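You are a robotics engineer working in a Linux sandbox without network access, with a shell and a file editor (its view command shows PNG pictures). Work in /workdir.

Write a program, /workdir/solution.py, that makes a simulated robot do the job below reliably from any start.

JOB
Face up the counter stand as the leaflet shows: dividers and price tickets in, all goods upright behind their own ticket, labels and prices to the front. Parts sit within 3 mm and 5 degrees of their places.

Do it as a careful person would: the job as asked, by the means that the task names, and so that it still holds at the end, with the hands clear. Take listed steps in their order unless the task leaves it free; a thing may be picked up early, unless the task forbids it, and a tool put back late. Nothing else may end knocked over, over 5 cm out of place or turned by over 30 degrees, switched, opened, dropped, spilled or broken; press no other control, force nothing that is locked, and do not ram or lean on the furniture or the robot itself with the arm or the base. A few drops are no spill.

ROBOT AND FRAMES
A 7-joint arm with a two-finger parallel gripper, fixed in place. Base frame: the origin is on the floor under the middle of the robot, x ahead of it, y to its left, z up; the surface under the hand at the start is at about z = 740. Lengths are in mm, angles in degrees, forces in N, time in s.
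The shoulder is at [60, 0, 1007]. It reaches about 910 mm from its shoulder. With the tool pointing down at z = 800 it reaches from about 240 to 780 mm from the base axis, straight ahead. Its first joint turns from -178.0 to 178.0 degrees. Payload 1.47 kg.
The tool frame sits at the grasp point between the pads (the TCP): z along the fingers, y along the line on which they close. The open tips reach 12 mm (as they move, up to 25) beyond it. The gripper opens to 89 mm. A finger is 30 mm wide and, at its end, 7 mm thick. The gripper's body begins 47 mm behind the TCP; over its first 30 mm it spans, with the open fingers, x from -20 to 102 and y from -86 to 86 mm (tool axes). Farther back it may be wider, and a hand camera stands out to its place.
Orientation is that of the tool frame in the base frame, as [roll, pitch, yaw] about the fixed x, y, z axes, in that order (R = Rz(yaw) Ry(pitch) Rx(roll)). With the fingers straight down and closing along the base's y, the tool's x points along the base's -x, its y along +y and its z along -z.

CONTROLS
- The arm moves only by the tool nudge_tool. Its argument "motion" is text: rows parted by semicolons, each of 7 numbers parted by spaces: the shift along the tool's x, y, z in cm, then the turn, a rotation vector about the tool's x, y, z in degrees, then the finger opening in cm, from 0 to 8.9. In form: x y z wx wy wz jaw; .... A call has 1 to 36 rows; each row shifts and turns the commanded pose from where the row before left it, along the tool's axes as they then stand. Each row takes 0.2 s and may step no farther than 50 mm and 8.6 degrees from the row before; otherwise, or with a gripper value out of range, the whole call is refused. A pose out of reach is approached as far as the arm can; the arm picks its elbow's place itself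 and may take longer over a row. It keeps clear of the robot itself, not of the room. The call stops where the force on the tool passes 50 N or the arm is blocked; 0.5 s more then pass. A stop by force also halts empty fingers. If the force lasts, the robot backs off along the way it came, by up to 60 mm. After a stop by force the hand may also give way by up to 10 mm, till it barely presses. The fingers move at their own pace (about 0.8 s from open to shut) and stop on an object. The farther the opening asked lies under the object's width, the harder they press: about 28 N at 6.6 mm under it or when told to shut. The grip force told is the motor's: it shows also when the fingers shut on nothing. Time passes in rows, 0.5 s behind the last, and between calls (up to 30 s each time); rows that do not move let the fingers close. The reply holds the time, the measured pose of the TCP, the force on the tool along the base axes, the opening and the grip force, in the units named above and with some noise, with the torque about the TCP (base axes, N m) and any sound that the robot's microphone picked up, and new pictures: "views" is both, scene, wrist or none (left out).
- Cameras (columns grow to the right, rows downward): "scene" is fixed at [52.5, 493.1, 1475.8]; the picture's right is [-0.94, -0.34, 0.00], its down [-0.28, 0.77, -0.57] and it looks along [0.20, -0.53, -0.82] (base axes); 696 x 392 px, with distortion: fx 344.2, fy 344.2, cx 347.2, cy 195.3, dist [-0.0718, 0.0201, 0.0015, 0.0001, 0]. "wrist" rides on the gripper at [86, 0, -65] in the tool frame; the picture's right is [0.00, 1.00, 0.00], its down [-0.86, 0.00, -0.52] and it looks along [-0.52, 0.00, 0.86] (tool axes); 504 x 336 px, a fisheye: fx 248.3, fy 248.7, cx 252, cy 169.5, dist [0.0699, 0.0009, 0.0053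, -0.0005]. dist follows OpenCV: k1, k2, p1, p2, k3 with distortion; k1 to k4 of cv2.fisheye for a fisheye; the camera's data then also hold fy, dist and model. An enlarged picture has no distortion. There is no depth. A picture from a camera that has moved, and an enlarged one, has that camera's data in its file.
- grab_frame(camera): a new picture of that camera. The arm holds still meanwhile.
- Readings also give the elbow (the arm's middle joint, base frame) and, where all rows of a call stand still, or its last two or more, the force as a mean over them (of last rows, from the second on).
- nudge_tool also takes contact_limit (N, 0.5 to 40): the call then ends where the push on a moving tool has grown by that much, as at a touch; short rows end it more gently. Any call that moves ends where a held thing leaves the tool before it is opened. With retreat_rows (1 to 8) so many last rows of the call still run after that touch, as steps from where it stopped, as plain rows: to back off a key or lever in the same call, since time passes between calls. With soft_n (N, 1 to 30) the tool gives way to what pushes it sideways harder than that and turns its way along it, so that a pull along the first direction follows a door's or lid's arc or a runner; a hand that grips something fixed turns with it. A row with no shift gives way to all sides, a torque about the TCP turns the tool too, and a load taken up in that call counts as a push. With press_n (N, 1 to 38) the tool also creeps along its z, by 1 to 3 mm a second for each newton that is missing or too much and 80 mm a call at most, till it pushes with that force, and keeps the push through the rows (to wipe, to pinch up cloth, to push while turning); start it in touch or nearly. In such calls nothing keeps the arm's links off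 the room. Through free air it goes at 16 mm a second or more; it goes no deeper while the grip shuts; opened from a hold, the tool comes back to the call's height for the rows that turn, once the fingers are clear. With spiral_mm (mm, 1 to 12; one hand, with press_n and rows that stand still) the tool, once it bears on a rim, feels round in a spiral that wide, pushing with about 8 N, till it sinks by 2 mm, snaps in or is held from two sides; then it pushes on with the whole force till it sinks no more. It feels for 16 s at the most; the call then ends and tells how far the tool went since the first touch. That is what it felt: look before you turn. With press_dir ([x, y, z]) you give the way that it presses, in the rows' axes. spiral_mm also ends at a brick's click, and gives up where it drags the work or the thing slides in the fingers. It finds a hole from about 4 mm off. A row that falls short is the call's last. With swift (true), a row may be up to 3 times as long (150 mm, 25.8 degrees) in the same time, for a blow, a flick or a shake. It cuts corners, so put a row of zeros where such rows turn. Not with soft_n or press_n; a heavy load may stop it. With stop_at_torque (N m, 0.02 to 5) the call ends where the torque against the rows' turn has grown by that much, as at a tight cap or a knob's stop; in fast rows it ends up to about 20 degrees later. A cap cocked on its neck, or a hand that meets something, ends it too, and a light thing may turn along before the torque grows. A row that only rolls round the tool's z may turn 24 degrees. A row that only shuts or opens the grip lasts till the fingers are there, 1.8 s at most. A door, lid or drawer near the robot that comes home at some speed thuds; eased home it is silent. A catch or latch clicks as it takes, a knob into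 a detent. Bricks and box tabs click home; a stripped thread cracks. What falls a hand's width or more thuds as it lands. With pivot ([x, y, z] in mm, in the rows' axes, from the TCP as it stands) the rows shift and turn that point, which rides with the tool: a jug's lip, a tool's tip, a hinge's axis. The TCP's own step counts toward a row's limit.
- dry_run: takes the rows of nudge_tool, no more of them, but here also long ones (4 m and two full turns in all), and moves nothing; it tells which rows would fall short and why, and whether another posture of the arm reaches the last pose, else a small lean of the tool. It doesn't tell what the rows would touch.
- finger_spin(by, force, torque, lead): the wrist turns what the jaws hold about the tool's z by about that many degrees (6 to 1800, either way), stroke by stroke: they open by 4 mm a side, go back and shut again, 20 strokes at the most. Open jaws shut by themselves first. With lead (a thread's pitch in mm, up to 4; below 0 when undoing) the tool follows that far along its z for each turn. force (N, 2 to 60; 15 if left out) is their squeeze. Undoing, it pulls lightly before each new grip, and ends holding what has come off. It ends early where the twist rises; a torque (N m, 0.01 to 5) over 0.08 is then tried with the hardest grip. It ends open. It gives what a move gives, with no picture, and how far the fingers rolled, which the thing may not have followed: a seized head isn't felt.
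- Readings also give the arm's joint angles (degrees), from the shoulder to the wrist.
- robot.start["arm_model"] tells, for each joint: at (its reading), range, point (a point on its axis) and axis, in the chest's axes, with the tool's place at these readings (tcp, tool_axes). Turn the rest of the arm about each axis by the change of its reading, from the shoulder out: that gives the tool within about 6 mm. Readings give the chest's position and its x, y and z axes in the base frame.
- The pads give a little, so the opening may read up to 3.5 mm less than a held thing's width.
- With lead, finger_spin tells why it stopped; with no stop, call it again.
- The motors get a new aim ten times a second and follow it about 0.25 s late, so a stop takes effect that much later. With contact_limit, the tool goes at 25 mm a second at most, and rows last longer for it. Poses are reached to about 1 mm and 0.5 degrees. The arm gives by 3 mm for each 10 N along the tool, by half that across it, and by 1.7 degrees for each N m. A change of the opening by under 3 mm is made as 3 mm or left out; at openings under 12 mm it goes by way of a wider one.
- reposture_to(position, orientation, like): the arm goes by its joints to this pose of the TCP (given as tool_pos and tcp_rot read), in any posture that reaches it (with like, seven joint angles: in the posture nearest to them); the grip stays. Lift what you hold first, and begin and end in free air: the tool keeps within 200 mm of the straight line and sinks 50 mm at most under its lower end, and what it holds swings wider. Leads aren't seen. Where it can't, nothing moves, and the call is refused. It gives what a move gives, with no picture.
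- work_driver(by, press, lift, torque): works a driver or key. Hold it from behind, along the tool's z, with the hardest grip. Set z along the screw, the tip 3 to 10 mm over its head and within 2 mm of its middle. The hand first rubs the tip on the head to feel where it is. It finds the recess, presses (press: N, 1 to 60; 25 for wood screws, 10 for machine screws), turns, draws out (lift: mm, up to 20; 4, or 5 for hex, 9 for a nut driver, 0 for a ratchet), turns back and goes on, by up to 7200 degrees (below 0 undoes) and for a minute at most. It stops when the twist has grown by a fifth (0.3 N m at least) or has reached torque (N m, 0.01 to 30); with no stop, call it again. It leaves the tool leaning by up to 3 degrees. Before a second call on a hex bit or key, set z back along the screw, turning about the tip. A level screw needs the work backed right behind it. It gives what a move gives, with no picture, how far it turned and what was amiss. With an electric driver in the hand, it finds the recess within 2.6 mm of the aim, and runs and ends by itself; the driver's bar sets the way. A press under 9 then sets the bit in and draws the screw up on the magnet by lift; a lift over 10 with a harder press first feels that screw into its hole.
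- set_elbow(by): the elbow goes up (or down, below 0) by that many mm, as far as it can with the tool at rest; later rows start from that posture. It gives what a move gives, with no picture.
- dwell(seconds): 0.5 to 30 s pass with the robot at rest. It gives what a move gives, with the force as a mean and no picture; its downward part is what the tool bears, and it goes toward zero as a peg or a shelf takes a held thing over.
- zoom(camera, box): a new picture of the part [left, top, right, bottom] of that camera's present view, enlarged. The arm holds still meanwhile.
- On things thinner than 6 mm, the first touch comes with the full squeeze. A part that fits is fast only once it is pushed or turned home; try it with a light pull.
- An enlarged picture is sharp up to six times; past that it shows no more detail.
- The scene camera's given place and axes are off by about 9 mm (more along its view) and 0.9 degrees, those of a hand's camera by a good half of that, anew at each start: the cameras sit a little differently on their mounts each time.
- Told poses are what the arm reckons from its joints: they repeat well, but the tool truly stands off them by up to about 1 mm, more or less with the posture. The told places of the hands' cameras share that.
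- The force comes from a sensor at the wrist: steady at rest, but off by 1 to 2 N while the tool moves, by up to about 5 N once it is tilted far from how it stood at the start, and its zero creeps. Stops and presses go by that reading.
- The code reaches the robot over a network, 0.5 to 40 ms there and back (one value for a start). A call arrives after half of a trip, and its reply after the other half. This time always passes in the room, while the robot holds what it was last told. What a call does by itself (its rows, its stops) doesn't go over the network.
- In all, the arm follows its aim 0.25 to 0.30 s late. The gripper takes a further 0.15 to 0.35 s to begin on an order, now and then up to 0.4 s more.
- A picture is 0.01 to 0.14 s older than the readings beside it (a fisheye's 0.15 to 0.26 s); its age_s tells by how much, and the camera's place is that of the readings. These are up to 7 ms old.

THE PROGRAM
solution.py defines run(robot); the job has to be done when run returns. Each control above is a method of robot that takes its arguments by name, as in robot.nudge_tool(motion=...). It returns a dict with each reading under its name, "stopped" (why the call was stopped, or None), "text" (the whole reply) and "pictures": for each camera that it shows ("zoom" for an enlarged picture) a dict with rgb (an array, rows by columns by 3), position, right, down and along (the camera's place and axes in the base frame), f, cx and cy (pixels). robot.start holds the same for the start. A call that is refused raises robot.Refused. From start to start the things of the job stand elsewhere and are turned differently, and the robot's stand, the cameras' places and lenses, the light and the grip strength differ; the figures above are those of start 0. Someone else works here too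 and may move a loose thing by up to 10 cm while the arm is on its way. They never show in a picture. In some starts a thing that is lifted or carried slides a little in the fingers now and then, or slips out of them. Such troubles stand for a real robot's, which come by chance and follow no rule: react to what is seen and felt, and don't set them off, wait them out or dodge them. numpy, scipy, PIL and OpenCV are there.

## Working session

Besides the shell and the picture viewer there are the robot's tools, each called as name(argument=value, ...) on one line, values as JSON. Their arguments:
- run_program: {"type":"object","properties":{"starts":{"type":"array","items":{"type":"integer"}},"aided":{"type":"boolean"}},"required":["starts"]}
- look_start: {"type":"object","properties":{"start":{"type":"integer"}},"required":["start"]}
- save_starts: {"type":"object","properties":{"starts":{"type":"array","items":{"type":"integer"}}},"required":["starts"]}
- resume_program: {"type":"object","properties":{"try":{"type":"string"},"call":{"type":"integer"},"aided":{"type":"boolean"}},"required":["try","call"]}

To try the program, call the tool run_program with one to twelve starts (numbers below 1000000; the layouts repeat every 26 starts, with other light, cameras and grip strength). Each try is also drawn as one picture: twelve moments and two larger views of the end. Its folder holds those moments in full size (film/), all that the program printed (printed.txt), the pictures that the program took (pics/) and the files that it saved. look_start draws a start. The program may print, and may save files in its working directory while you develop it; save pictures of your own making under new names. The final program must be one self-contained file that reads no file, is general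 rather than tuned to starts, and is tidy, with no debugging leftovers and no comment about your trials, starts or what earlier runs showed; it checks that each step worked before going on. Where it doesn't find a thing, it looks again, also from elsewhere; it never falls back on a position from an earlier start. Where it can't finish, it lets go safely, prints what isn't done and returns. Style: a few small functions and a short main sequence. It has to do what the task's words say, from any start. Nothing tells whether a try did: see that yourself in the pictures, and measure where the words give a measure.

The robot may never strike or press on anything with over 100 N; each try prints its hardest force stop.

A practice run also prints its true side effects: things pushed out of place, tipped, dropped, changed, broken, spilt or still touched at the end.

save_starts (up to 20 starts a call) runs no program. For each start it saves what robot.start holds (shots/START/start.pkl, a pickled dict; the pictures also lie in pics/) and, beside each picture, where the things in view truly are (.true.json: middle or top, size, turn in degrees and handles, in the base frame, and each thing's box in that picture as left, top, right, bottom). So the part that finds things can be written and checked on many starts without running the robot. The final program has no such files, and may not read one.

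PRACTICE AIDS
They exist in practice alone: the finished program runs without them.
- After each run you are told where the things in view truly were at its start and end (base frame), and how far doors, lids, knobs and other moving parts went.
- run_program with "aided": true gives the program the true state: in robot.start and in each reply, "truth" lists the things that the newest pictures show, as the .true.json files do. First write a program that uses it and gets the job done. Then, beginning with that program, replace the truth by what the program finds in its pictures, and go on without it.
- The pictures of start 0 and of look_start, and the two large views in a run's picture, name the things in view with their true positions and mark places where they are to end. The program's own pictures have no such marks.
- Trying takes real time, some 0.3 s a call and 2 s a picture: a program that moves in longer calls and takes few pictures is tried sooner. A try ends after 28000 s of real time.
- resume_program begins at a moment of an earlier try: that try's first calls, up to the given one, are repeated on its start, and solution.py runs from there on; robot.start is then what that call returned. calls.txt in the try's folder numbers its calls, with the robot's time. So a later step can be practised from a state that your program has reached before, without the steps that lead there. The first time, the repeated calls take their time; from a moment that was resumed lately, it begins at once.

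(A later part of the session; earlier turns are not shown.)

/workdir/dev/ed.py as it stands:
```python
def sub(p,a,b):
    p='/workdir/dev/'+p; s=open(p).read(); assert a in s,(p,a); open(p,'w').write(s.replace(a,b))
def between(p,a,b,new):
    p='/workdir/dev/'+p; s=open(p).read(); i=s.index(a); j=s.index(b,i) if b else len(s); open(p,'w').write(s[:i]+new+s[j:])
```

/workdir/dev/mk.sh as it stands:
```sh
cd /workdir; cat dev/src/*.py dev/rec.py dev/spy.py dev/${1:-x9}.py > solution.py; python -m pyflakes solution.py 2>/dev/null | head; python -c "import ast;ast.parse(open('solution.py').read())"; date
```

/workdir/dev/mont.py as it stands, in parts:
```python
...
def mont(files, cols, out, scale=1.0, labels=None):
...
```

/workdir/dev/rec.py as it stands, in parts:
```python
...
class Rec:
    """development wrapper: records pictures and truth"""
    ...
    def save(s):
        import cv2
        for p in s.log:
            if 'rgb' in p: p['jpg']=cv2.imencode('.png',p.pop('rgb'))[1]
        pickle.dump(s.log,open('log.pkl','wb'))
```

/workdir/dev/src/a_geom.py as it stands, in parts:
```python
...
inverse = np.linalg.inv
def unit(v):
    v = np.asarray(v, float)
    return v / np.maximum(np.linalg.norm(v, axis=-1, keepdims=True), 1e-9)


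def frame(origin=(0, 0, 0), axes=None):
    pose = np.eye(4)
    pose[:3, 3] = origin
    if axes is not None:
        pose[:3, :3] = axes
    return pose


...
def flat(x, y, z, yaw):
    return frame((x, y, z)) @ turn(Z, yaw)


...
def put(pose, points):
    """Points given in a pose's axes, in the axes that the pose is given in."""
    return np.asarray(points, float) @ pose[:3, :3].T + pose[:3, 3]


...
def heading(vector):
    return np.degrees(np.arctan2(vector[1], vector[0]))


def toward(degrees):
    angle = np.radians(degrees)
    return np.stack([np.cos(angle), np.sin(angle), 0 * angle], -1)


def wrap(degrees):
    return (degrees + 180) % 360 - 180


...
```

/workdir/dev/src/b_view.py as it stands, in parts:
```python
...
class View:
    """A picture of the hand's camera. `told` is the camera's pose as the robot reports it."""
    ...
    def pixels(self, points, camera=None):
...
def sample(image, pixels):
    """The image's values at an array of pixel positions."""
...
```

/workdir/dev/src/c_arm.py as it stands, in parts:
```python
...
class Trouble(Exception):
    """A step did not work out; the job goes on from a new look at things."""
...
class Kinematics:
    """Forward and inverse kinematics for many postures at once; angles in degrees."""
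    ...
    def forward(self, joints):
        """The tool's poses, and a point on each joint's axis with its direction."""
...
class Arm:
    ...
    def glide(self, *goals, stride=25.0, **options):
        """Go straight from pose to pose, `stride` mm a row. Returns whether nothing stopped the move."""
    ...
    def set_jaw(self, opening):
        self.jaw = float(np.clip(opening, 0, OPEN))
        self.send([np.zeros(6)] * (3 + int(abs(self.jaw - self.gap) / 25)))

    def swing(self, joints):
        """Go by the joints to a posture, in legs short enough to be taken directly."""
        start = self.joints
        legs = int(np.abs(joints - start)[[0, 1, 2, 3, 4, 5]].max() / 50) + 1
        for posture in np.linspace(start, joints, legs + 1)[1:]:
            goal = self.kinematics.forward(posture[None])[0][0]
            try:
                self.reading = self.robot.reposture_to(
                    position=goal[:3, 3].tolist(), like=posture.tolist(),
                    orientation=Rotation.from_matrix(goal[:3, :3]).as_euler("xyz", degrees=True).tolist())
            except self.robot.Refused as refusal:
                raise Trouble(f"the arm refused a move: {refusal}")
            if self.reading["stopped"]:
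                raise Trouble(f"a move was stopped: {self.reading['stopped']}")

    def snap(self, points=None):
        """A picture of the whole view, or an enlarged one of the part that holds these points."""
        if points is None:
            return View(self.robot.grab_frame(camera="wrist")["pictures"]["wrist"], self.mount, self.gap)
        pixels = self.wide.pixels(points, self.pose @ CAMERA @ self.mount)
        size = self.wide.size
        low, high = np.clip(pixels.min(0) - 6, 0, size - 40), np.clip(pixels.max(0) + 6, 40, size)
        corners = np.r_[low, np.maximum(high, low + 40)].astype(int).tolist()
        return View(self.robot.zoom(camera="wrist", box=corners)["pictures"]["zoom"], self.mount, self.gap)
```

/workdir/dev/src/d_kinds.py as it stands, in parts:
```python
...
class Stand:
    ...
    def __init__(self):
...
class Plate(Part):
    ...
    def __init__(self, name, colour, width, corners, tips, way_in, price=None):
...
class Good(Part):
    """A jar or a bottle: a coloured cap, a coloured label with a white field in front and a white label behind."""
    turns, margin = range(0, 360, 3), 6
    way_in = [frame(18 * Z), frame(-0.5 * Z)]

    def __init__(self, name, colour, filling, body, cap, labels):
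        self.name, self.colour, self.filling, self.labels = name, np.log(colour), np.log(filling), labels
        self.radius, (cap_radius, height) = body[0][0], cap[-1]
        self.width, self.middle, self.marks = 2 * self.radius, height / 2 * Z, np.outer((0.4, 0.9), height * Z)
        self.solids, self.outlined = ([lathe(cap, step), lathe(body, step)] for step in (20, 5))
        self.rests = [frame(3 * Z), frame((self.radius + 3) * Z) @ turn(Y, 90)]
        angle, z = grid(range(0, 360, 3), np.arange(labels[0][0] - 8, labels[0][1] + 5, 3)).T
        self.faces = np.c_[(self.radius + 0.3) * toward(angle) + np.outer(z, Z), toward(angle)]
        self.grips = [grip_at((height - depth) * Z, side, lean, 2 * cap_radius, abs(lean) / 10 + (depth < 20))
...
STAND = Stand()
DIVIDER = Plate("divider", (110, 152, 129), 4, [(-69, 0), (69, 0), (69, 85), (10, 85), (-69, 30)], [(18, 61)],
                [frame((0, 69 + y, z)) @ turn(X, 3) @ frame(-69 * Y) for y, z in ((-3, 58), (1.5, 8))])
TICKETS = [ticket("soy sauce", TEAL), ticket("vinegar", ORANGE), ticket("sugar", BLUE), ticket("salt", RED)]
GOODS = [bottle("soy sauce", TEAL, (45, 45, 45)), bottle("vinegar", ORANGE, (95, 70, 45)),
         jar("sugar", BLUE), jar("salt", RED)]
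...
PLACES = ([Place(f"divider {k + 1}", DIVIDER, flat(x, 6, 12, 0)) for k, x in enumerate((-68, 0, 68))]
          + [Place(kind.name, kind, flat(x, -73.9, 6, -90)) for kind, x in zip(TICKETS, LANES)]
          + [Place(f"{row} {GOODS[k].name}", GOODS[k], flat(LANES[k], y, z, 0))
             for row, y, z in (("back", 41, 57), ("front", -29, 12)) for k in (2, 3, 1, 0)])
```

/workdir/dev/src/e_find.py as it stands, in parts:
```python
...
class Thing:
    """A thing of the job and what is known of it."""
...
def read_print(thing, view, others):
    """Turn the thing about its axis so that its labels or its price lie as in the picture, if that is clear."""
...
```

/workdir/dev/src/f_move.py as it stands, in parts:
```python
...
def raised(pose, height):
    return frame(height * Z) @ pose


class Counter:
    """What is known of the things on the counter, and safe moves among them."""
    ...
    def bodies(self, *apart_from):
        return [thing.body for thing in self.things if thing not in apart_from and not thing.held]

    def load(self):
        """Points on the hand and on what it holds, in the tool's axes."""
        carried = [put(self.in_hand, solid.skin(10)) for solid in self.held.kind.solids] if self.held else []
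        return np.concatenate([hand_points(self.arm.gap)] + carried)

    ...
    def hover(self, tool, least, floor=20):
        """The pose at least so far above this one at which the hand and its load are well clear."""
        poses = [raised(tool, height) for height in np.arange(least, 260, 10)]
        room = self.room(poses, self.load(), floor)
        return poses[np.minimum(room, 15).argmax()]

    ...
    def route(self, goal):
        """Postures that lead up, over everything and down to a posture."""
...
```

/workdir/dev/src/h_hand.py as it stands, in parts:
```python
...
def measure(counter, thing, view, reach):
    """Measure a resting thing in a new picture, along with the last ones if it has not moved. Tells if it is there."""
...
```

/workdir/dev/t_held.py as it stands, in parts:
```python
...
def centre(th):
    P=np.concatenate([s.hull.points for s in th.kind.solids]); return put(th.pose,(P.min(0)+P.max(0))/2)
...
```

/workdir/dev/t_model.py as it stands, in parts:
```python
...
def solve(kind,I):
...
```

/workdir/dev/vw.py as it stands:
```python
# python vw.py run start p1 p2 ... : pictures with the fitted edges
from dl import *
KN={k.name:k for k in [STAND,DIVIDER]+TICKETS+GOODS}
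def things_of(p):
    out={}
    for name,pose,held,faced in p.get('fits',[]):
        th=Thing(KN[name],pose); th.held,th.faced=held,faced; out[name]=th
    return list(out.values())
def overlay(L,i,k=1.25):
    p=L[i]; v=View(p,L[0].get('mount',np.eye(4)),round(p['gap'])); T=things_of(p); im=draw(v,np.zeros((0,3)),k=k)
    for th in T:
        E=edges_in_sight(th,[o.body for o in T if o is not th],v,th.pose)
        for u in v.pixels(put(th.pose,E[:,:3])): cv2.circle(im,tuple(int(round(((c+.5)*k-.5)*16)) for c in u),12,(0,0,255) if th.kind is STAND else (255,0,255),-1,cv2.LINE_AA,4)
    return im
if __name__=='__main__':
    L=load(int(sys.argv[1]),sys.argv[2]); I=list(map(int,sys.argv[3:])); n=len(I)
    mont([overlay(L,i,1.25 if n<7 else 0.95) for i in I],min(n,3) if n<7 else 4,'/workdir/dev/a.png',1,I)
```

View /workdir/dev/a.png

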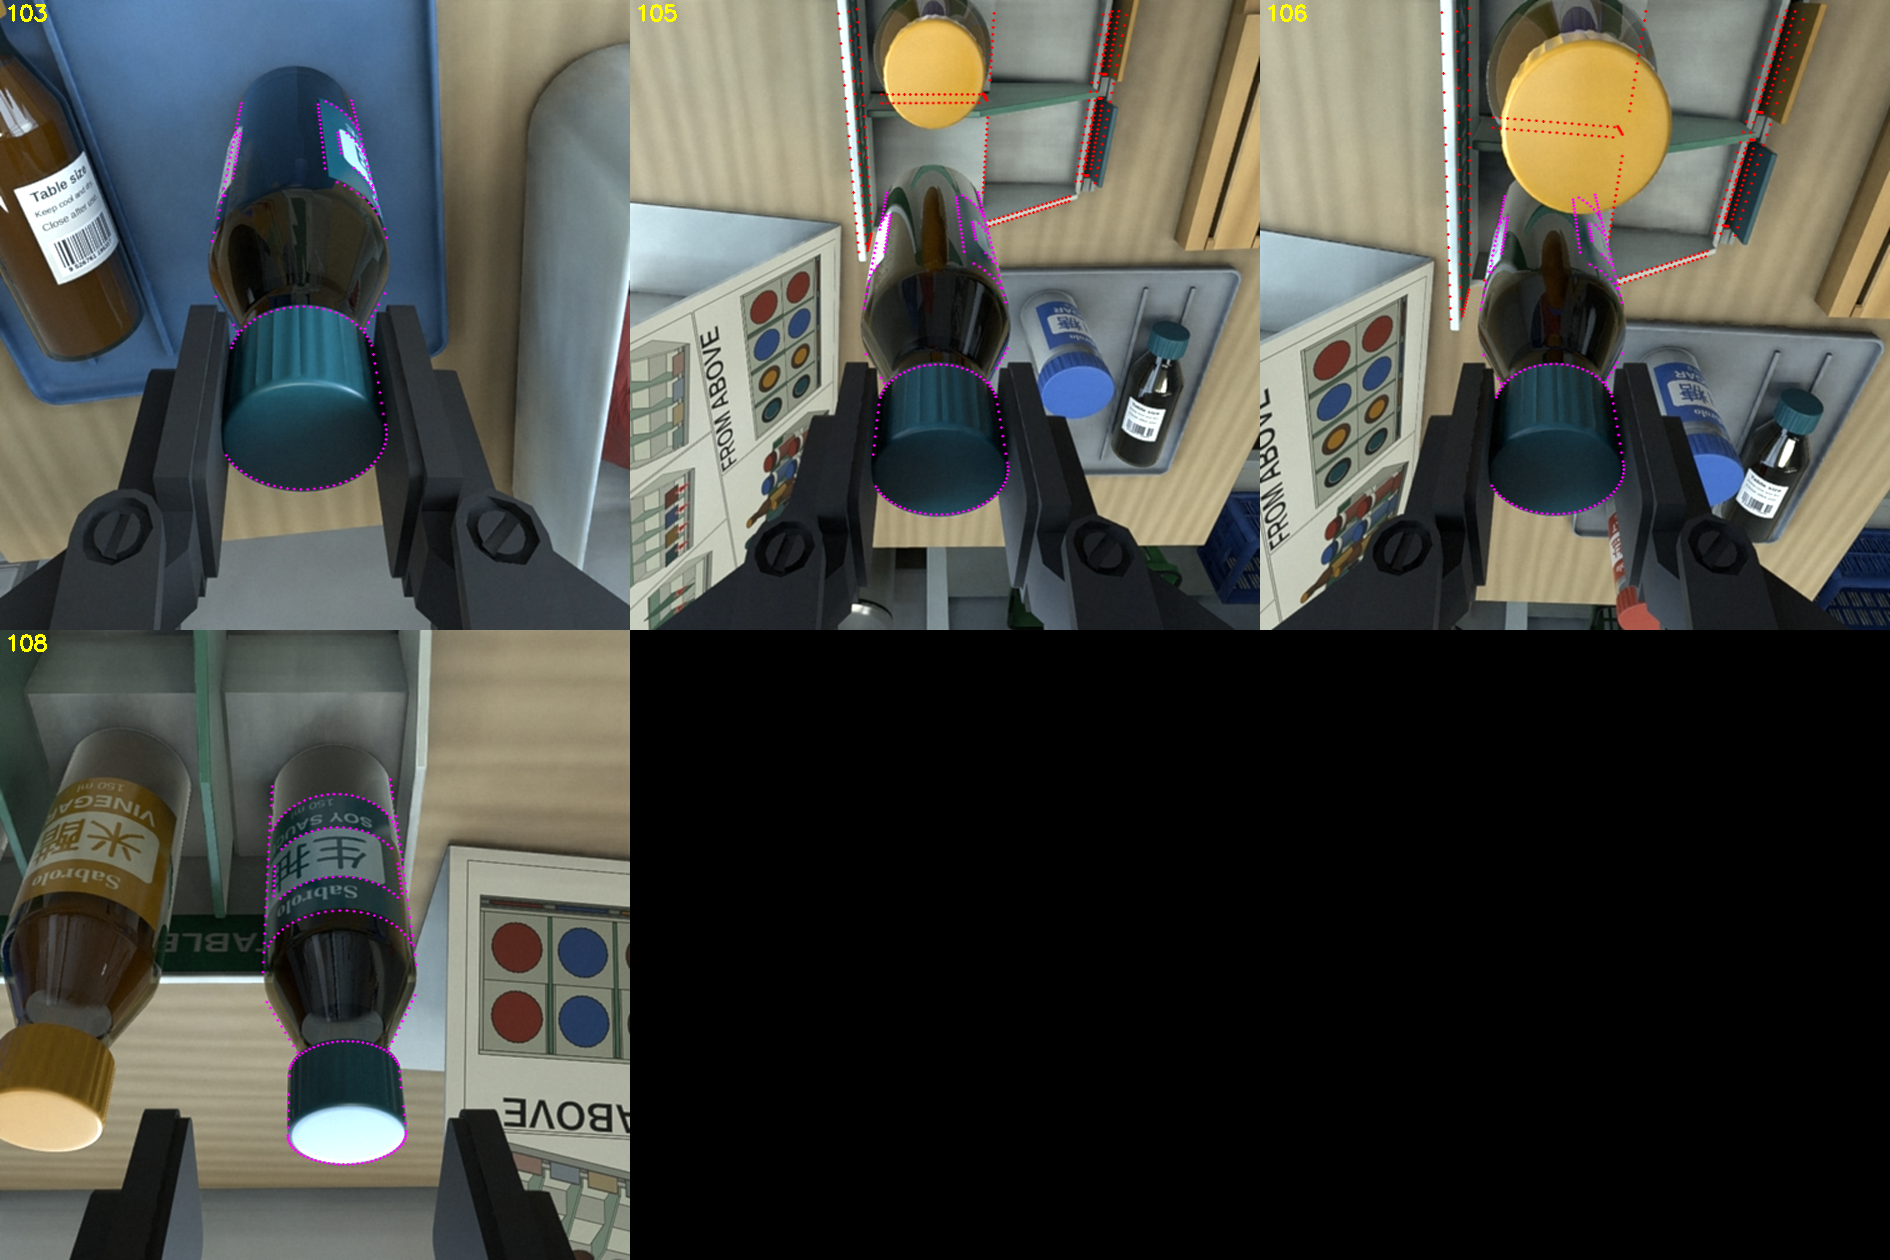

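```bash
cd /workdir; cat > dev/xr.py <<'EOF'
# restores the state of a logged moment (development only)
KN={k.name:k for k in [STAND,DIVIDER]+TICKETS+GOODS}
def restore(robot,path,i):
    L=pickle.load(open(path,'rb')); s=L[i]['calls'][-1]
    if 'pictures' not in robot.start or 'wrist' not in robot.start['pictures']: robot.start['pictures']=robot.r.grab_frame(camera='wrist')['pictures']
    c=Counter(robot); c.arm.mount=L[0]['mount']; c.in_hand=s['in_hand']
    c.arm.kinematics.rest=c.arm.kinematics.rest
    for name,pose,faced,held,pl,_ in s['things']:
        t=Thing(KN[name],pose); t.faced,t.held,t.place=faced,held,PLACES[pl] if pl is not None else None; c.things.append(t)
    c.stand=c.things[0]
    return c
def run(robot):
    robot=Rec(robot); _R[0]=robot
    c=restore(robot,'/workdir/runs/024_start30/log.pkl',106); arm=c.arm; th=c.held
    def tell(w):
        robot.zoom(camera='wrist',box=[190,140,314,264]); print(w,arm.pose[:3,3],arm.reading['finger_gap'],arm.reading['gripper_force'],arm.force,arm.reading['wrist_torque'],[(t['centre'],t['yaw'],t['tilt']) for t in robot.tr if 'soy sauce bottle' in t['name']][-1:])
    tell('down'); arm.jaw=0
    arm.glide(raised(arm.pose,-2),stride=1); tell('pressed')
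    arm.set_jaw(34); tell('open')
    arm.set_jaw(40); tell('open')
    arm.set_jaw(46); tell('open')
    arm.glide(raised(arm.pose,10),stride=2); tell('up')
    robot.save()
EOF
sh dev/mk.sh xr
```

```text
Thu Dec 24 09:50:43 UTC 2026
```

resume_program(try="024_start30", call=429, aided=true)

```text
start 30: the program ran to its end; ended at 668 s after 12 calls; force stops 0; side effects: none; picture: runs/026_start30/film.png
truly, at the start (base frame, mm): counter stand middle [531.0, 214.0, 802.0], turned -91.0 degrees; lane divider middle [288.0, 320.0, 787.0], turned 1.0 degrees; lane divider middle [324.0, 321.0, 787.0], turned 1.0 degrees; lane divider middle [360.0, 322.0, 787.0], turned 1.0 degrees; soy sauce price ticket middle [358.0, 130.0, 764.0], turned -89.0 degrees; small soy sauce bottle middle [370.0, 550.0, 767.0], turned 0.0 degrees; small soy sauce bottle middle [470.0, -75.0, 819.0], turned 80.0 degrees; vinegar price ticket middle [297.0, 202.0, 764.0], turned -89.0 degrees; small vinegar bottle middle [470.0, 555.0, 819.0], turned -165.0 degrees; small vinegar bottle middle [370.0, -70.0, 767.0], turned -180.0 degrees; sugar price ticket middle [299.0, 128.0, 764.0], turned -89.0 degrees; small sugar jar middle [470.0, 471.0, 795.0], turned -30.0 degrees; small sugar jar middle [470.0, 9.0, 795.0], turned 130.0 degrees; salt price ticket middle [357.0, 204.0, 764.0], turned -89.0 degrees; small salt jar middle [470.0, 639.0, 795.0], turned 40.0 degrees; small salt jar middle [469.0, -177.0, 795.0], turned -166.0 degrees
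truly, at the end (base frame, mm): counter stand middle [531.0, 214.0, 802.0], turned -91.0 degrees; lane divider middle [535.0, 146.0, 794.0], turned -91.0 degrees; lane divider middle [536.0, 214.0, 794.0], turned -91.0 degrees; lane divider middle [537.0, 282.0, 794.0], turned -91.0 degrees; soy sauce price ticket middle [458.0, 316.0, 765.0], turned -91.0 degrees; small soy sauce bottle middle [370.0, 550.0, 767.0], turned 0.0 degrees; small soy sauce bottle middle [574.0, 315.0, 872.0], turned -92.0 degrees; vinegar price ticket middle [457.0, 249.0, 765.0], turned -92.0 degrees; small vinegar bottle middle [572.0, 247.0, 872.0], turned -90.0 degrees; small vinegar bottle middle [370.0, -70.0, 767.0], turned -180.0 degrees; sugar price ticket middle [456.0, 181.0, 765.0], turned -91.0 degrees; small sugar jar middle [470.0, 471.0, 795.0], turned -30.0 degrees; small sugar jar middle [571.0, 180.0, 848.0], turned -91.0 degrees; salt price ticket middle [455.0, 113.0, 765.0], turned -91.0 degrees; small salt jar middle [470.0, 639.0, 795.0], turned 40.0 degrees; small salt jar middle [570.0, 110.0, 848.0], turned -90.0 degrees
down [572.8 315.4 949.6] 29.5 24.2 [-0.1  0.1 -2.6] [-0.03, 0.01, 0.0] [([573.0, 315.0, 872.0], -92.0, 0)]
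pressed [573.  315.4 949.6] 29.5 23.9 [0.2 0.  2.1] [-0.04, 0.06, 0.0] [([574.0, 315.0, 872.0], -92.0, 0)]
open [572.6 315.3 949.6] 33.8 0.0 [-0.2  0.3 -0.1] [-0.06, -0.02, 0.0] [([574.0, 315.0, 872.0], -92.0, 0)]
open [572.6 315.3 949.6] 40.0 0.0 [ 0.   0.2 -0.1] [-0.04, 0.01, 0.0] [([574.0, 315.0, 872.0], -92.0, 0)]
open [572.6 315.3 949.6] 46.1 0.0 [ 0.   0.3 -0.2] [-0.06, 0.0, 0.0] [([574.0, 315.0, 872.0], -92.0, 0)]
up [572.  315.  957.6] 46.1 0.0 [-0.3  0.7 -0.2] [-0.12, -0.04, 0.0] [([574.0, 315.0, 872.0], -92.0, 0)]
```

```bash
cd /workdir; ls shots | tr '\n' ' '; sed -n 284,292p runs/024_start30/log.txt; sed -n 620,632p runs/024_start30/calls.txt; cat > dev/xr.py <<'EOF'
# restores the state of a logged moment (development only)
KN={k.name:k for k in [STAND,DIVIDER]+TICKETS+GOODS}
def restore(robot,path,i,start):
    L=pickle.load(open(path,'rb')); s=L[i]['calls'][-1]
    if 'pictures' not in robot.start or 'wrist' not in robot.start['pictures']: robot.start['pictures']=robot.r.grab_frame(camera='wrist')['pictures']
    c=Counter(robot); c.arm.mount=L[0]['mount']; c.in_hand=s['in_hand']
    c.arm.kinematics=Kinematics(pickle.load(open(f'/workdir/shots/{start}/start.pkl','rb')))
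    for name,pose,faced,held,pl,_ in s['things']:
        t=Thing(KN[name],pose); t.faced,t.held,t.place=faced,held,PLACES[pl] if pl is not None else None; c.things.append(t)
    c.stand=c.things[0]
    return c
def run(robot):
    robot=Rec(robot); _R[0]=robot
    c=restore(robot,'/workdir/runs/024_start30/log.pkl',157,30); arm=c.arm; th=c.held; arm.jaw=0
    place=PLACES[12]
    goal=c.hover(c.stand.pose@place.pose@th.kind.way_in[0]@inverse(c.in_hand),0,120)
    j,u=arm.kinematics.solve(goal); print('now',arm.joints,arm.pose[:3,3]); route=c.route(j[0]); print(route)
    for r in route:
        for legs in (1,2,3,4,6):
            s=arm.joints
            try:
                for posture in np.linspace(s,r,legs+1)[1:]:
                    g=arm.kinematics.forward(posture[None])[0][0]
                    arm.reading=robot.reposture_to(position=g[:3,3].tolist(),like=posture.tolist(),orientation=Rotation.from_matrix(g[:3,:3]).as_euler('xyz',degrees=True).tolist())
                    print('ok',legs,posture,arm.joints,g[:3,3])
                break
            except robot.Refused as e: print('refused',legs,posture,g[:3,3],e)
    robot.save()
EOF
sh dev/mk.sh xr
```

```text
0 1 10 11 12 13 14 15 16 17 18 19 2 20 21 22 23 24 25 3 4 5 6 7 8 9    942 #614  p154    measure salt jar True 0.82 0.74 faced err [-1.  -0.3 -0.1] yaw 0.5 tilt 0.0/0
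   942 #614  p154  PLAN front salt jar direct lean 22 side -135
   955 #620  p155    measure salt jar True 0.85 0.84 faced err [-1.  -0.5  0.3] yaw 0.1 tilt 0.0/0
   959 #622  p155    lower 0.0 off [-0.2 -0.1 -0.5] [-0.2 -0.   0. ] F [-0.1  0.4  0.1] 
   961 #624  p156    held True 0.84 gap 50.4 slid [ 0.6 -0.3  0.6 -0.  -0.2 -0.2] err [-0.8 -0.8  0.1] yaw 0.1 tilt 0.3/0
   965 #627  p157    held True 0.83 gap 50.4 slid [ 0.8 -0.1  0.8  0.  -0.4 -0. ] err [-0.6 -1.3 -0.1] yaw -0.1 tilt 0.4/0
   966 #628  p157  !! leave the arm refused a move: it found no way there; nothing moved 
   966 #628  p157  !! leave the arm refused a move: it found no way there; nothing moved 
   966 #628  p157  !! leave the arm refused a move: it found no way there; nothing moved 
620 954.8 s zoom
621 957.3 s nudge_tool
622 959.1 s nudge_tool
623 961.4 s nudge_tool
624 961.4 s zoom
625 963.7 s nudge_tool
626 964.8 s nudge_tool
627 964.8 s zoom
628 966.5 s reposture_to
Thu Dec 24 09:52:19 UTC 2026
```

save_starts(starts=[27,30,31])

```text
shots/27: start.pkl, pics/000_scene.true.json, pics/000_wrist.true.json
shots/30: start.pkl, pics/000_scene.true.json, pics/000_wrist.true.json
shots/31: start.pkl, pics/000_scene.true.json, pics/000_wrist.true.json
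```

resume_program(try="024_start30", call=628, aided=true)

```text
start 30: the program ran to its end; ended at 977 s after 8 calls; force stops 0; side effects: fu salt0 is still touched; picture: runs/028_start30/film.png
truly, at the start (base frame, mm): counter stand middle [531.0, 214.0, 802.0], turned -91.0 degrees; lane divider middle [288.0, 320.0, 787.0], turned 1.0 degrees; lane divider middle [324.0, 321.0, 787.0], turned 1.0 degrees; lane divider middle [360.0, 322.0, 787.0], turned 1.0 degrees; soy sauce price ticket middle [358.0, 130.0, 764.0], turned -89.0 degrees; small soy sauce bottle middle [370.0, 550.0, 767.0], turned 0.0 degrees; small soy sauce bottle middle [470.0, -75.0, 819.0], turned 80.0 degrees; vinegar price ticket middle [297.0, 202.0, 764.0], turned -89.0 degrees; small vinegar bottle middle [470.0, 555.0, 819.0], turned -165.0 degrees; small vinegar bottle middle [370.0, -70.0, 767.0], turned -180.0 degrees; sugar price ticket middle [299.0, 128.0, 764.0], turned -89.0 degrees; small sugar jar middle [470.0, 471.0, 795.0], turned -30.0 degrees; small sugar jar middle [470.0, 9.0, 795.0], turned 130.0 degrees; salt price ticket middle [357.0, 204.0, 764.0], turned -89.0 degrees; small salt jar middle [470.0, 639.0, 795.0], turned 40.0 degrees; small salt jar middle [469.0, -177.0, 795.0], turned -166.0 degrees
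truly, at the end (base frame, mm): counter stand middle [531.0, 214.0, 802.0], turned -91.0 degrees; lane divider middle [535.0, 146.0, 794.0], turned -91.0 degrees; lane divider middle [536.0, 214.0, 794.0], turned -91.0 degrees; lane divider middle [537.0, 282.0, 794.0], turned -91.0 degrees; soy sauce price ticket middle [458.0, 316.0, 765.0], turned -91.0 degrees; small soy sauce bottle middle [370.0, 550.0, 767.0], turned 0.0 degrees; small soy sauce bottle middle [576.0, 314.0, 872.0], turned -83.0 degrees; vinegar price ticket middle [457.0, 249.0, 765.0], turned -92.0 degrees; small vinegar bottle middle [572.0, 247.0, 872.0], turned -90.0 degrees; small vinegar bottle middle [370.0, -70.0, 767.0], turned -180.0 degrees; sugar price ticket middle [456.0, 181.0, 765.0], turned -91.0 degrees; small sugar jar middle [501.0, 180.0, 803.0], turned -90.0 degrees; small sugar jar middle [571.0, 180.0, 848.0], turned -91.0 degrees; salt price ticket middle [455.0, 113.0, 765.0], turned -91.0 degrees; small salt jar middle [501.0, 112.0, 931.0], turned -91.0 degrees; small salt jar middle [570.0, 110.0, 848.0], turned -90.0 degrees
now [ 54.7  32.7  -2.   60.1  13.3  68.9 145.5] [ 441.7  586.7 1080.4]
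[[  54.7   32.7   -2.    59.9   13.3   69.1  145.5]
 [  24.4  -12.6    0.6  115.5  -21.6   71.2 -103. ]
 [  23.8  -10.2    0.1  127.8  -24.5   57.1  -97.5]]
ok 1 [ 54.7  32.7  -2.   59.9  13.3  69.1 145.5] [ 54.7  32.8  -2.   59.8  13.3  69.  145.6] [ 441.5  587.1 1081.1]
refused 1 [  24.4  -12.6    0.6  115.5  -21.6   71.2 -103. ] [ 493.9  117.7 1081.1] it found no way there; nothing moved
refused 2 [39.5 10.1 -0.7 87.6 -4.2 70.1 21.3] [ 520.1  352.5 1092.6] it found no way there; nothing moved
ok 3 [44.6 17.7 -1.1 78.4  1.7 69.7 62.7] [41.1 17.7  3.5 78.4 -0.2 69.7 63.9] [ 506.4  433.6 1091.3]
ok 3 [ 34.5   2.5  -0.3  96.9 -10.   70.4 -20.1] [ 31.8   2.5   2.6  96.8 -10.3  70.5 -20. ] [ 521.9  271.5 1091.5]
ok 3 [  24.4  -12.6    0.6  115.5  -21.6   71.2 -103. ] [  26.7  -12.7   -1.6  115.5  -22.    71.2 -102.6] [ 493.9  117.7 1081.1]
ok 1 [ 23.8 -10.2   0.1 127.8 -24.5  57.1 -97.5] [ 25.9 -10.1  -1.7 127.7 -25.1  57.4 -96.9] [493.9 117.7 988.8]
```

```bash
cd /workdir; ls runs/024_start30 runs/028_start30; python - <<'EOF'
import sys; sys.path.insert(0,'dev')
from ed import *
between('src/c_arm.py','    def swing(self, joints):','    def snap(', '''    def swing(self, joints, leg=50.0):
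        """Go by the joints to a posture, in legs of so many degrees, or shorter ones where these are refused."""
        start = self.joints
        legs = int((np.abs(joints - start) * (1, 1, 1, 1, 1, 1, 0.62)).max() / leg) + 1
        for posture in np.linspace(start, joints, legs + 1)[1:]:
            goal = self.kinematics.forward(posture[None])[0][0]
            try:
                self.reading = self.robot.reposture_to(
                    position=goal[:3, 3].tolist(), like=posture.tolist(),
                    orientation=Rotation.from_matrix(goal[:3, :3]).as_euler("xyz", degrees=True).tolist())
            except self.robot.Refused as refusal:
                if leg < 10:
                    raise Trouble(f"the arm refused a move: {refusal}")
                return self.swing(joints, leg / 2.5)
            if self.reading["stopped"]:
                raise Trouble(f"a move was stopped: {self.reading['stopped']}")

''')
sub('src/d_kinds.py','way_in = [frame(18 * Z), frame(-0.5 * Z)]\n\n    def __init__(self, name, colour, filling','way_in = [frame(18 * Z), frame(-2.5 * Z)]\n\n    def __init__(self, name, colour, filling')
EOF
cat dev/t_held.py | head -40; cat dev/mont.py
```

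```text
runs/024_start30:
calls.txt
film
film.png
log.pkl
log.txt
pics
printed.txt
solution.py

runs/028_start30:
calls.txt
film
film.png
log.pkl
log.txt
pics
printed.txt
solution.py
from vw import *
np.set_printoptions(precision=1,suppress=True,linewidth=200)
def centre(th):
    P=np.concatenate([s.hull.points for s in th.kind.solids]); return put(th.pose,(P.min(0)+P.max(0))/2)
def vs(th,T):
    T=[t for t in T if all(x in t['name'] for x in th.kind.name.split())]
    t=min(T,key=lambda t:np.linalg.norm(centre(th)-t['centre'])); yaw=t['yaw']-90*('ticket' in th.kind.name)
    d=(centre(th)-t['centre'])@turn(Z,yaw)[:3,:3]
    return f"{str(d):18s} {np.degrees(np.arccos(min(1,th.pose[2,2]))):.1f}/{t['tilt']}"
if __name__=='__main__':
  L=load(21,27); M=L[0]['mount']
  for i in (16,17,18,21,22,23,26,27,28,31,32,33,37,38,39,43,44,45,49,50,51):
    p=L[i]; v=View(p,M,round(p['gap'])); T=things_of(p); st=[t.body for t in T if t.kind is STAND]; h=[t for t in T if t.held][0]
    G=grip_at((0,18,61),-90 if i<43 else 90,0,4,0).pose if i<49 else grip_at((0,0,23),90,0,3,0).pose
    out=f'{i} old {vs(h,p["truth"])}'
    for sp,z0 in (((1,1,7,1,4.5,.5),3),((2,1,7,1,4.5,.5),3)):
        th=Thing(h.kind,frame(-z0*Z)@v.tool@inverse(G)); th.held=True; pads=frame(-z0*Z)@v.tool@frame(15*Z)
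        sup=fit(th,[v],st,pads,sp)
        out+=f' | {sup:.2f} {vs(th,p["truth"])}'
    print(out)
import cv2, numpy as np, sys
def mont(files, cols, out, scale=1.0, labels=None):
    ims=[cv2.imread(f) if isinstance(f,str) else f for f in files]
    h=max(i.shape[0] for i in ims); w=max(i.shape[1] for i in ims)
    rows=(len(ims)+cols-1)//cols
    M=np.zeros((rows*h,cols*w,3),np.uint8)
    for k,i in enumerate(ims):
        i=i.copy()
        if labels: cv2.putText(i,str(labels[k]),(5,20),0,0.7,(0,255,255),2)
        M[k//cols*h:k//cols*h+i.shape[0],k%cols*w:k%cols*w+i.shape[1]]=i
    if scale!=1: M=cv2.resize(M,None,fx=scale,fy=scale,interpolation=cv2.INTER_AREA if scale<1 else cv2.INTER_CUBIC)
    cv2.imwrite(out,M)
import pickle
def load(run): 
    import glob
    return pickle.load(open(glob.glob(f'/workdir/runs/{run:03d}_*/log.pkl')[0],'rb'))
def bgr(p,gain=None):
    im=p['rgb'][...,::-1].astype(np.float32)
    g=gain or 235/np.percentile(im,99)
    return np.clip(im*g,0,255).astype(np.uint8)
def load(run):
    import glob
    L=pickle.load(open(glob.glob(f'/workdir/runs/{run:03d}_*/log.pkl')[0],'rb'))
    for p in L:
        if 'jpg' in p: p['rgb']=cv2.imdecode(p.pop('jpg'),1)
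    return L
def load(run,start='*'):
    import glob
    L=pickle.load(open(sorted(glob.glob(f'/workdir/runs/{run:03d}_start{start}/log.pkl'))[0],'rb'))
    for p in L:
        if 'jpg' in p: p['rgb']=cv2.imdecode(p.pop('jpg'),1)
    return L
```

```bash
cd /workdir; cat > dev/t_yaw.py <<'EOF'
from t_held import *
def restore(L,i,k=0):
    s=L[i]['calls'][k]; M=L[0]['mount']
    class C(Counter):
        def __init__(s): pass
    c=C(); c.things=[]; c.in_hand=s['in_hand']; c.spots=[]
    class A: pass
    c.arm=A(); c.arm.pose=s['tool']
    V=lambda n:View(L[n],M,round(L[n]['gap']))
    for name,pose,faced,held,pl,vs_ in s['things']:
        t=Thing(KN[name],pose.copy()); t.faced,t.held,t.place=faced,held,PLACES[pl] if pl is not None else None; t.vn=vs_; c.things.append(t)
    c.stand=c.things[0]
    args=[c.things[a[1]] if isinstance(a,tuple) and a[0]=='thing' else V(a[1]) if isinstance(a,tuple) and a[0]=='view' else a for a in s['args']]
    return c,s['name'],args,s['kw']
def truth_of(th,T):
    T=[t for t in T if all(x in t['name'] for x in th.kind.name.split())]
    return min(T,key=lambda t:np.linalg.norm(centre(th)-t['centre']))
def unwrap(th,v):
    a,z=np.meshgrid(np.arange(-180,180,0.5)-90,np.arange(100,10,-0.25)); P=(th.kind.radius*toward(a)+z[...,None]*Z)
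    W=put(th.pose,P); ok=(unit(v.eye-W)*(toward(a)@th.pose[:3,:3].T)).sum(-1)>0.1
    im=sample(v.rgb,v.pixels(W))*ok[...,None]
    return np.clip(im[...,::-1]*235/np.percentile(v.rgb,99),0,255).astype(np.uint8)
if __name__=='__main__':
    L=load(24,30); ims=[]; lab=[]
    for i in range(len(L)):
        if 'calls' in L[i] and L[i]['calls'][0]['name']=='measure':
            c,name,args,kw=restore(L,i); th=args[0]
            if isinstance(th.kind,Good) and th.place and len(ims)<9:
                t=truth_of(th,L[i]['truth']); f=[x for x in L[i]['fits'] if x[0]==th.kind.name][-1][1]
                th.pose=flat(*f[:3,3],t['yaw']); ims.append(unwrap(th,args[1])); lab.append(i)
    mont(ims,3,'/workdir/dev/a.png',0.85,lab)
EOF
cd dev; python t_yaw.py
```

```text
(no output)
```

View /workdir/dev/a.png

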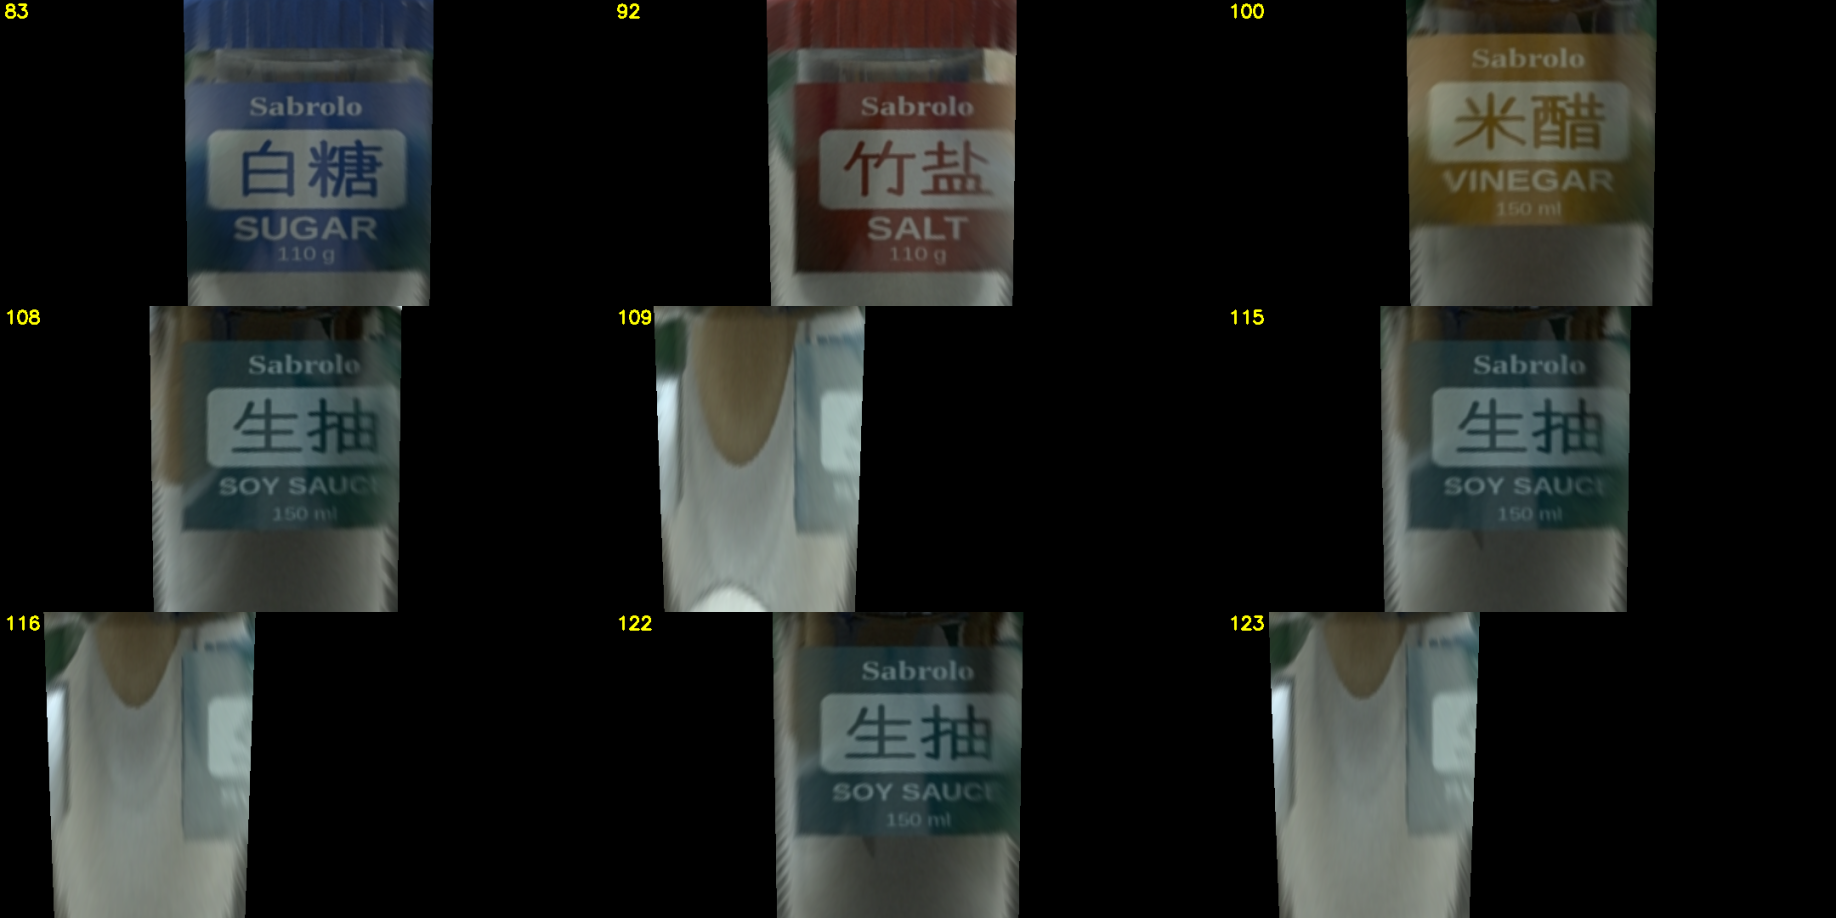

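```bash
cd /workdir/dev; cat > t_yaw2.py <<'EOF'
from t_yaw import *
import collections
def cases(runs):
    for run,start in runs:
        L=load(run,start)
        for i in range(len(L)):
            for k,s in enumerate(L[i].get('calls',[])):
                if s['name']=='measure' and ('jar' in s['things'][s['args'][0][1]][0] or 'bottle' in s['things'][s['args'][0][1]][0]) and s['args'][2]==8:
                    yield run,start,L,i,k; break
def look(c,th,view):
    if measure(c,th,view,8):
        read_print(th,view,c.bodies(th))
        return th.faced and measure(c,th,view,2)
if __name__=='__main__':
  for run,start,L,i,k in cases(eval(sys.argv[1])):
    out=''
    for dy,faced in ((0,True),(-20,True),(12,True),(100,False)):
        c,name,(th,view,reach),kw=restore(L,i,k); t=truth_of(th,L[i]['truth'])
        if t['tilt']>45: out='lying'; break
        th.pose=flat(*th.pose[:3,3],t['yaw']+dy); th.faced=faced
        ok=look(c,th,view); d=(centre(th)-t['centre'])
        out+=f" | {str(ok)[:1]} {wrap(heading(th.pose[:3,0])-t['yaw']):6.1f} {np.hypot(*d[:2]):.1f}"
    side=wrap(heading(view.eye-th.middle)-t['yaw']+90)
    print(start,f'p{i:<4d}{th.kind.name:17s}',('in ' if th.place else '   '),f'{side:5.0f}',out)
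EOF
python t_yaw2.py "[(24,30),(24,31)]"
```

```text
30 p76  sugar jar               -38  | T   -0.1 0.9 | T   -0.1 0.8 | T   -0.0 0.8 | T    0.0 0.9
30 p83  sugar jar         in      1  | T    0.5 1.6 | T   -0.2 1.7 | T    0.7 1.6 | T   -0.1 1.3
30 p84  salt jar               -127  | T   -0.4 0.0 | T  -16.9 0.4 | T   -0.4 0.0 | F  100.0 0.5
30 p85  salt jar                 24  | T    0.8 0.8 | T    0.8 0.8 | T    0.8 0.8 | T    0.8 0.8
30 p92  salt jar          in    -16  | T    0.3 0.8 | T    0.3 0.8 | T    0.4 0.8 | T    0.3 0.8
30 p93  vinegar bottle          -52  | T    0.2 1.2 | T    0.3 1.2 | T    0.2 1.2 | T    0.4 0.9
30 p100 vinegar bottle    in      1  | T   -0.6 1.4 | T  -23.0 1.3 | T   -0.4 1.4 | F  100.0 2.5
30 p101 soy sauce bottle         -0  | T   -0.9 1.3 | T   -1.4 1.3 | T   -0.2 1.3 | T   -1.3 1.0
30 p108 soy sauce bottle  in    -18  | T    0.3 1.6 | T  -20.2 1.7 | T   18.2 1.6 | F  100.0 2.5
30 p115 soy sauce bottle  in    -15  | T    1.0 2.2 | T  -19.8 2.3 | T    1.2 2.2 | T  -30.0 2.3
30 p122 soy sauce bottle  in    -12  | T    1.2 1.9 | T  -19.7 1.9 | T    1.3 1.9 | T  -29.2 1.5
30 p129 soy sauce bottle  in    -12  | T    1.1 2.5 | T  -29.1 2.6 | T    1.2 2.5 | F  100.0 2.0
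30 p136 soy sauce bottle  in      1  | T    0.7 2.1 | T  -19.2 2.1 | T    1.0 2.1 | F  100.0 1.9
30 p137 sugar jar               169  | T   -0.8 1.1 | T  -25.0 1.1 | T   -0.8 1.1 | F  100.0 1.2
30 p138 sugar jar               -40  | T    0.4 1.7 | T    0.4 1.6 | T    0.4 1.7 | T    0.4 1.5
30 p145 sugar jar         in      3  | T    0.3 0.9 | T   -0.5 0.9 | T   -0.5 0.9 | T   -0.5 0.9
30 p152 sugar jar         in      1  | T   -0.2 1.5 | T   -0.9 1.5 | T    0.0 1.5 | T   -0.6 1.5
30 p153 salt jar                108  | T    0.0 1.0 | T  -20.0 1.0 | T   12.0 1.0 | F  100.0 1.0
30 p154 salt jar               -102  | T   -0.2 1.2 | T   -0.3 1.2 | T   -0.3 1.2 | T   -0.2 1.0
31 p70  sugar jar               -48  | T    0.1 0.8 | T    0.0 0.8 | T    0.1 0.9 | T    0.1 0.8
31 p77  sugar jar         in    -15  | T    0.1 1.4 | T    0.3 1.4 | T    0.3 1.4 | T    0.2 1.3
31 p78  salt jar               -151  | T    0.3 0.4 | T    0.3 0.4 | T    0.3 0.4 | T    0.3 0.5
31 p85  salt jar          in    -17  | T    0.1 1.1 | T   -0.0 1.1 | T    0.2 1.2 | T    0.0 0.9
31 p86  vinegar bottle          -61  | T    1.8 1.4 | N  -20.0 2.8 | T    1.8 1.2 | F  100.0 2.1
31 p93  vinegar bottle    in     -1  | T    0.2 0.6 | T  -22.3 0.6 | T    0.3 0.6 | F  100.0 1.6
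31 p94  soy sauce bottle         -7  | T   -0.5 0.3 | T   -0.4 0.3 | T   -0.4 0.3 | T   -0.3 0.2
31 p101 soy sauce bottle  in      8  | T   -2.5 1.1 | T   -1.2 1.1 | T   -1.1 1.1 | T   -1.7 1.1
31 p108 soy sauce bottle  in      2  | T    0.3 1.0 | T  -19.6 1.0 | T    0.7 1.1 | F  100.0 2.6
31 p109 sugar jar               159  | T   -0.5 0.8 | T  -30.9 0.9 | T   11.9 1.0 | F  100.0 0.8
31 p110 sugar jar               -50  | T    0.1 0.2 | T    0.1 0.2 | T    0.1 0.2 | T    0.1 0.3
31 p117 sugar jar         in    -18  | T   -0.3 1.3 | T   -0.3 1.3 | T   -0.1 1.3 | T   -0.1 1.4
31 p124 sugar jar         in    -18  | T    0.1 0.9 | T    0.2 0.9 | T    0.2 0.9 | T    0.2 1.0
31 p131 sugar jar         in    -17  | T   -0.5 1.0 | T   -0.4 1.1 | T    0.2 1.1 | T   -0.1 1.1
31 p132 salt jar                 87  | T    0.0 0.4 | T  -20.0 0.4 | T   12.0 0.4 | F  100.0 0.4
31 p133 salt jar               -110  | T   -0.5 1.1 | T   -0.5 0.9 | T   -0.5 1.1 | T   -0.5 0.8
```

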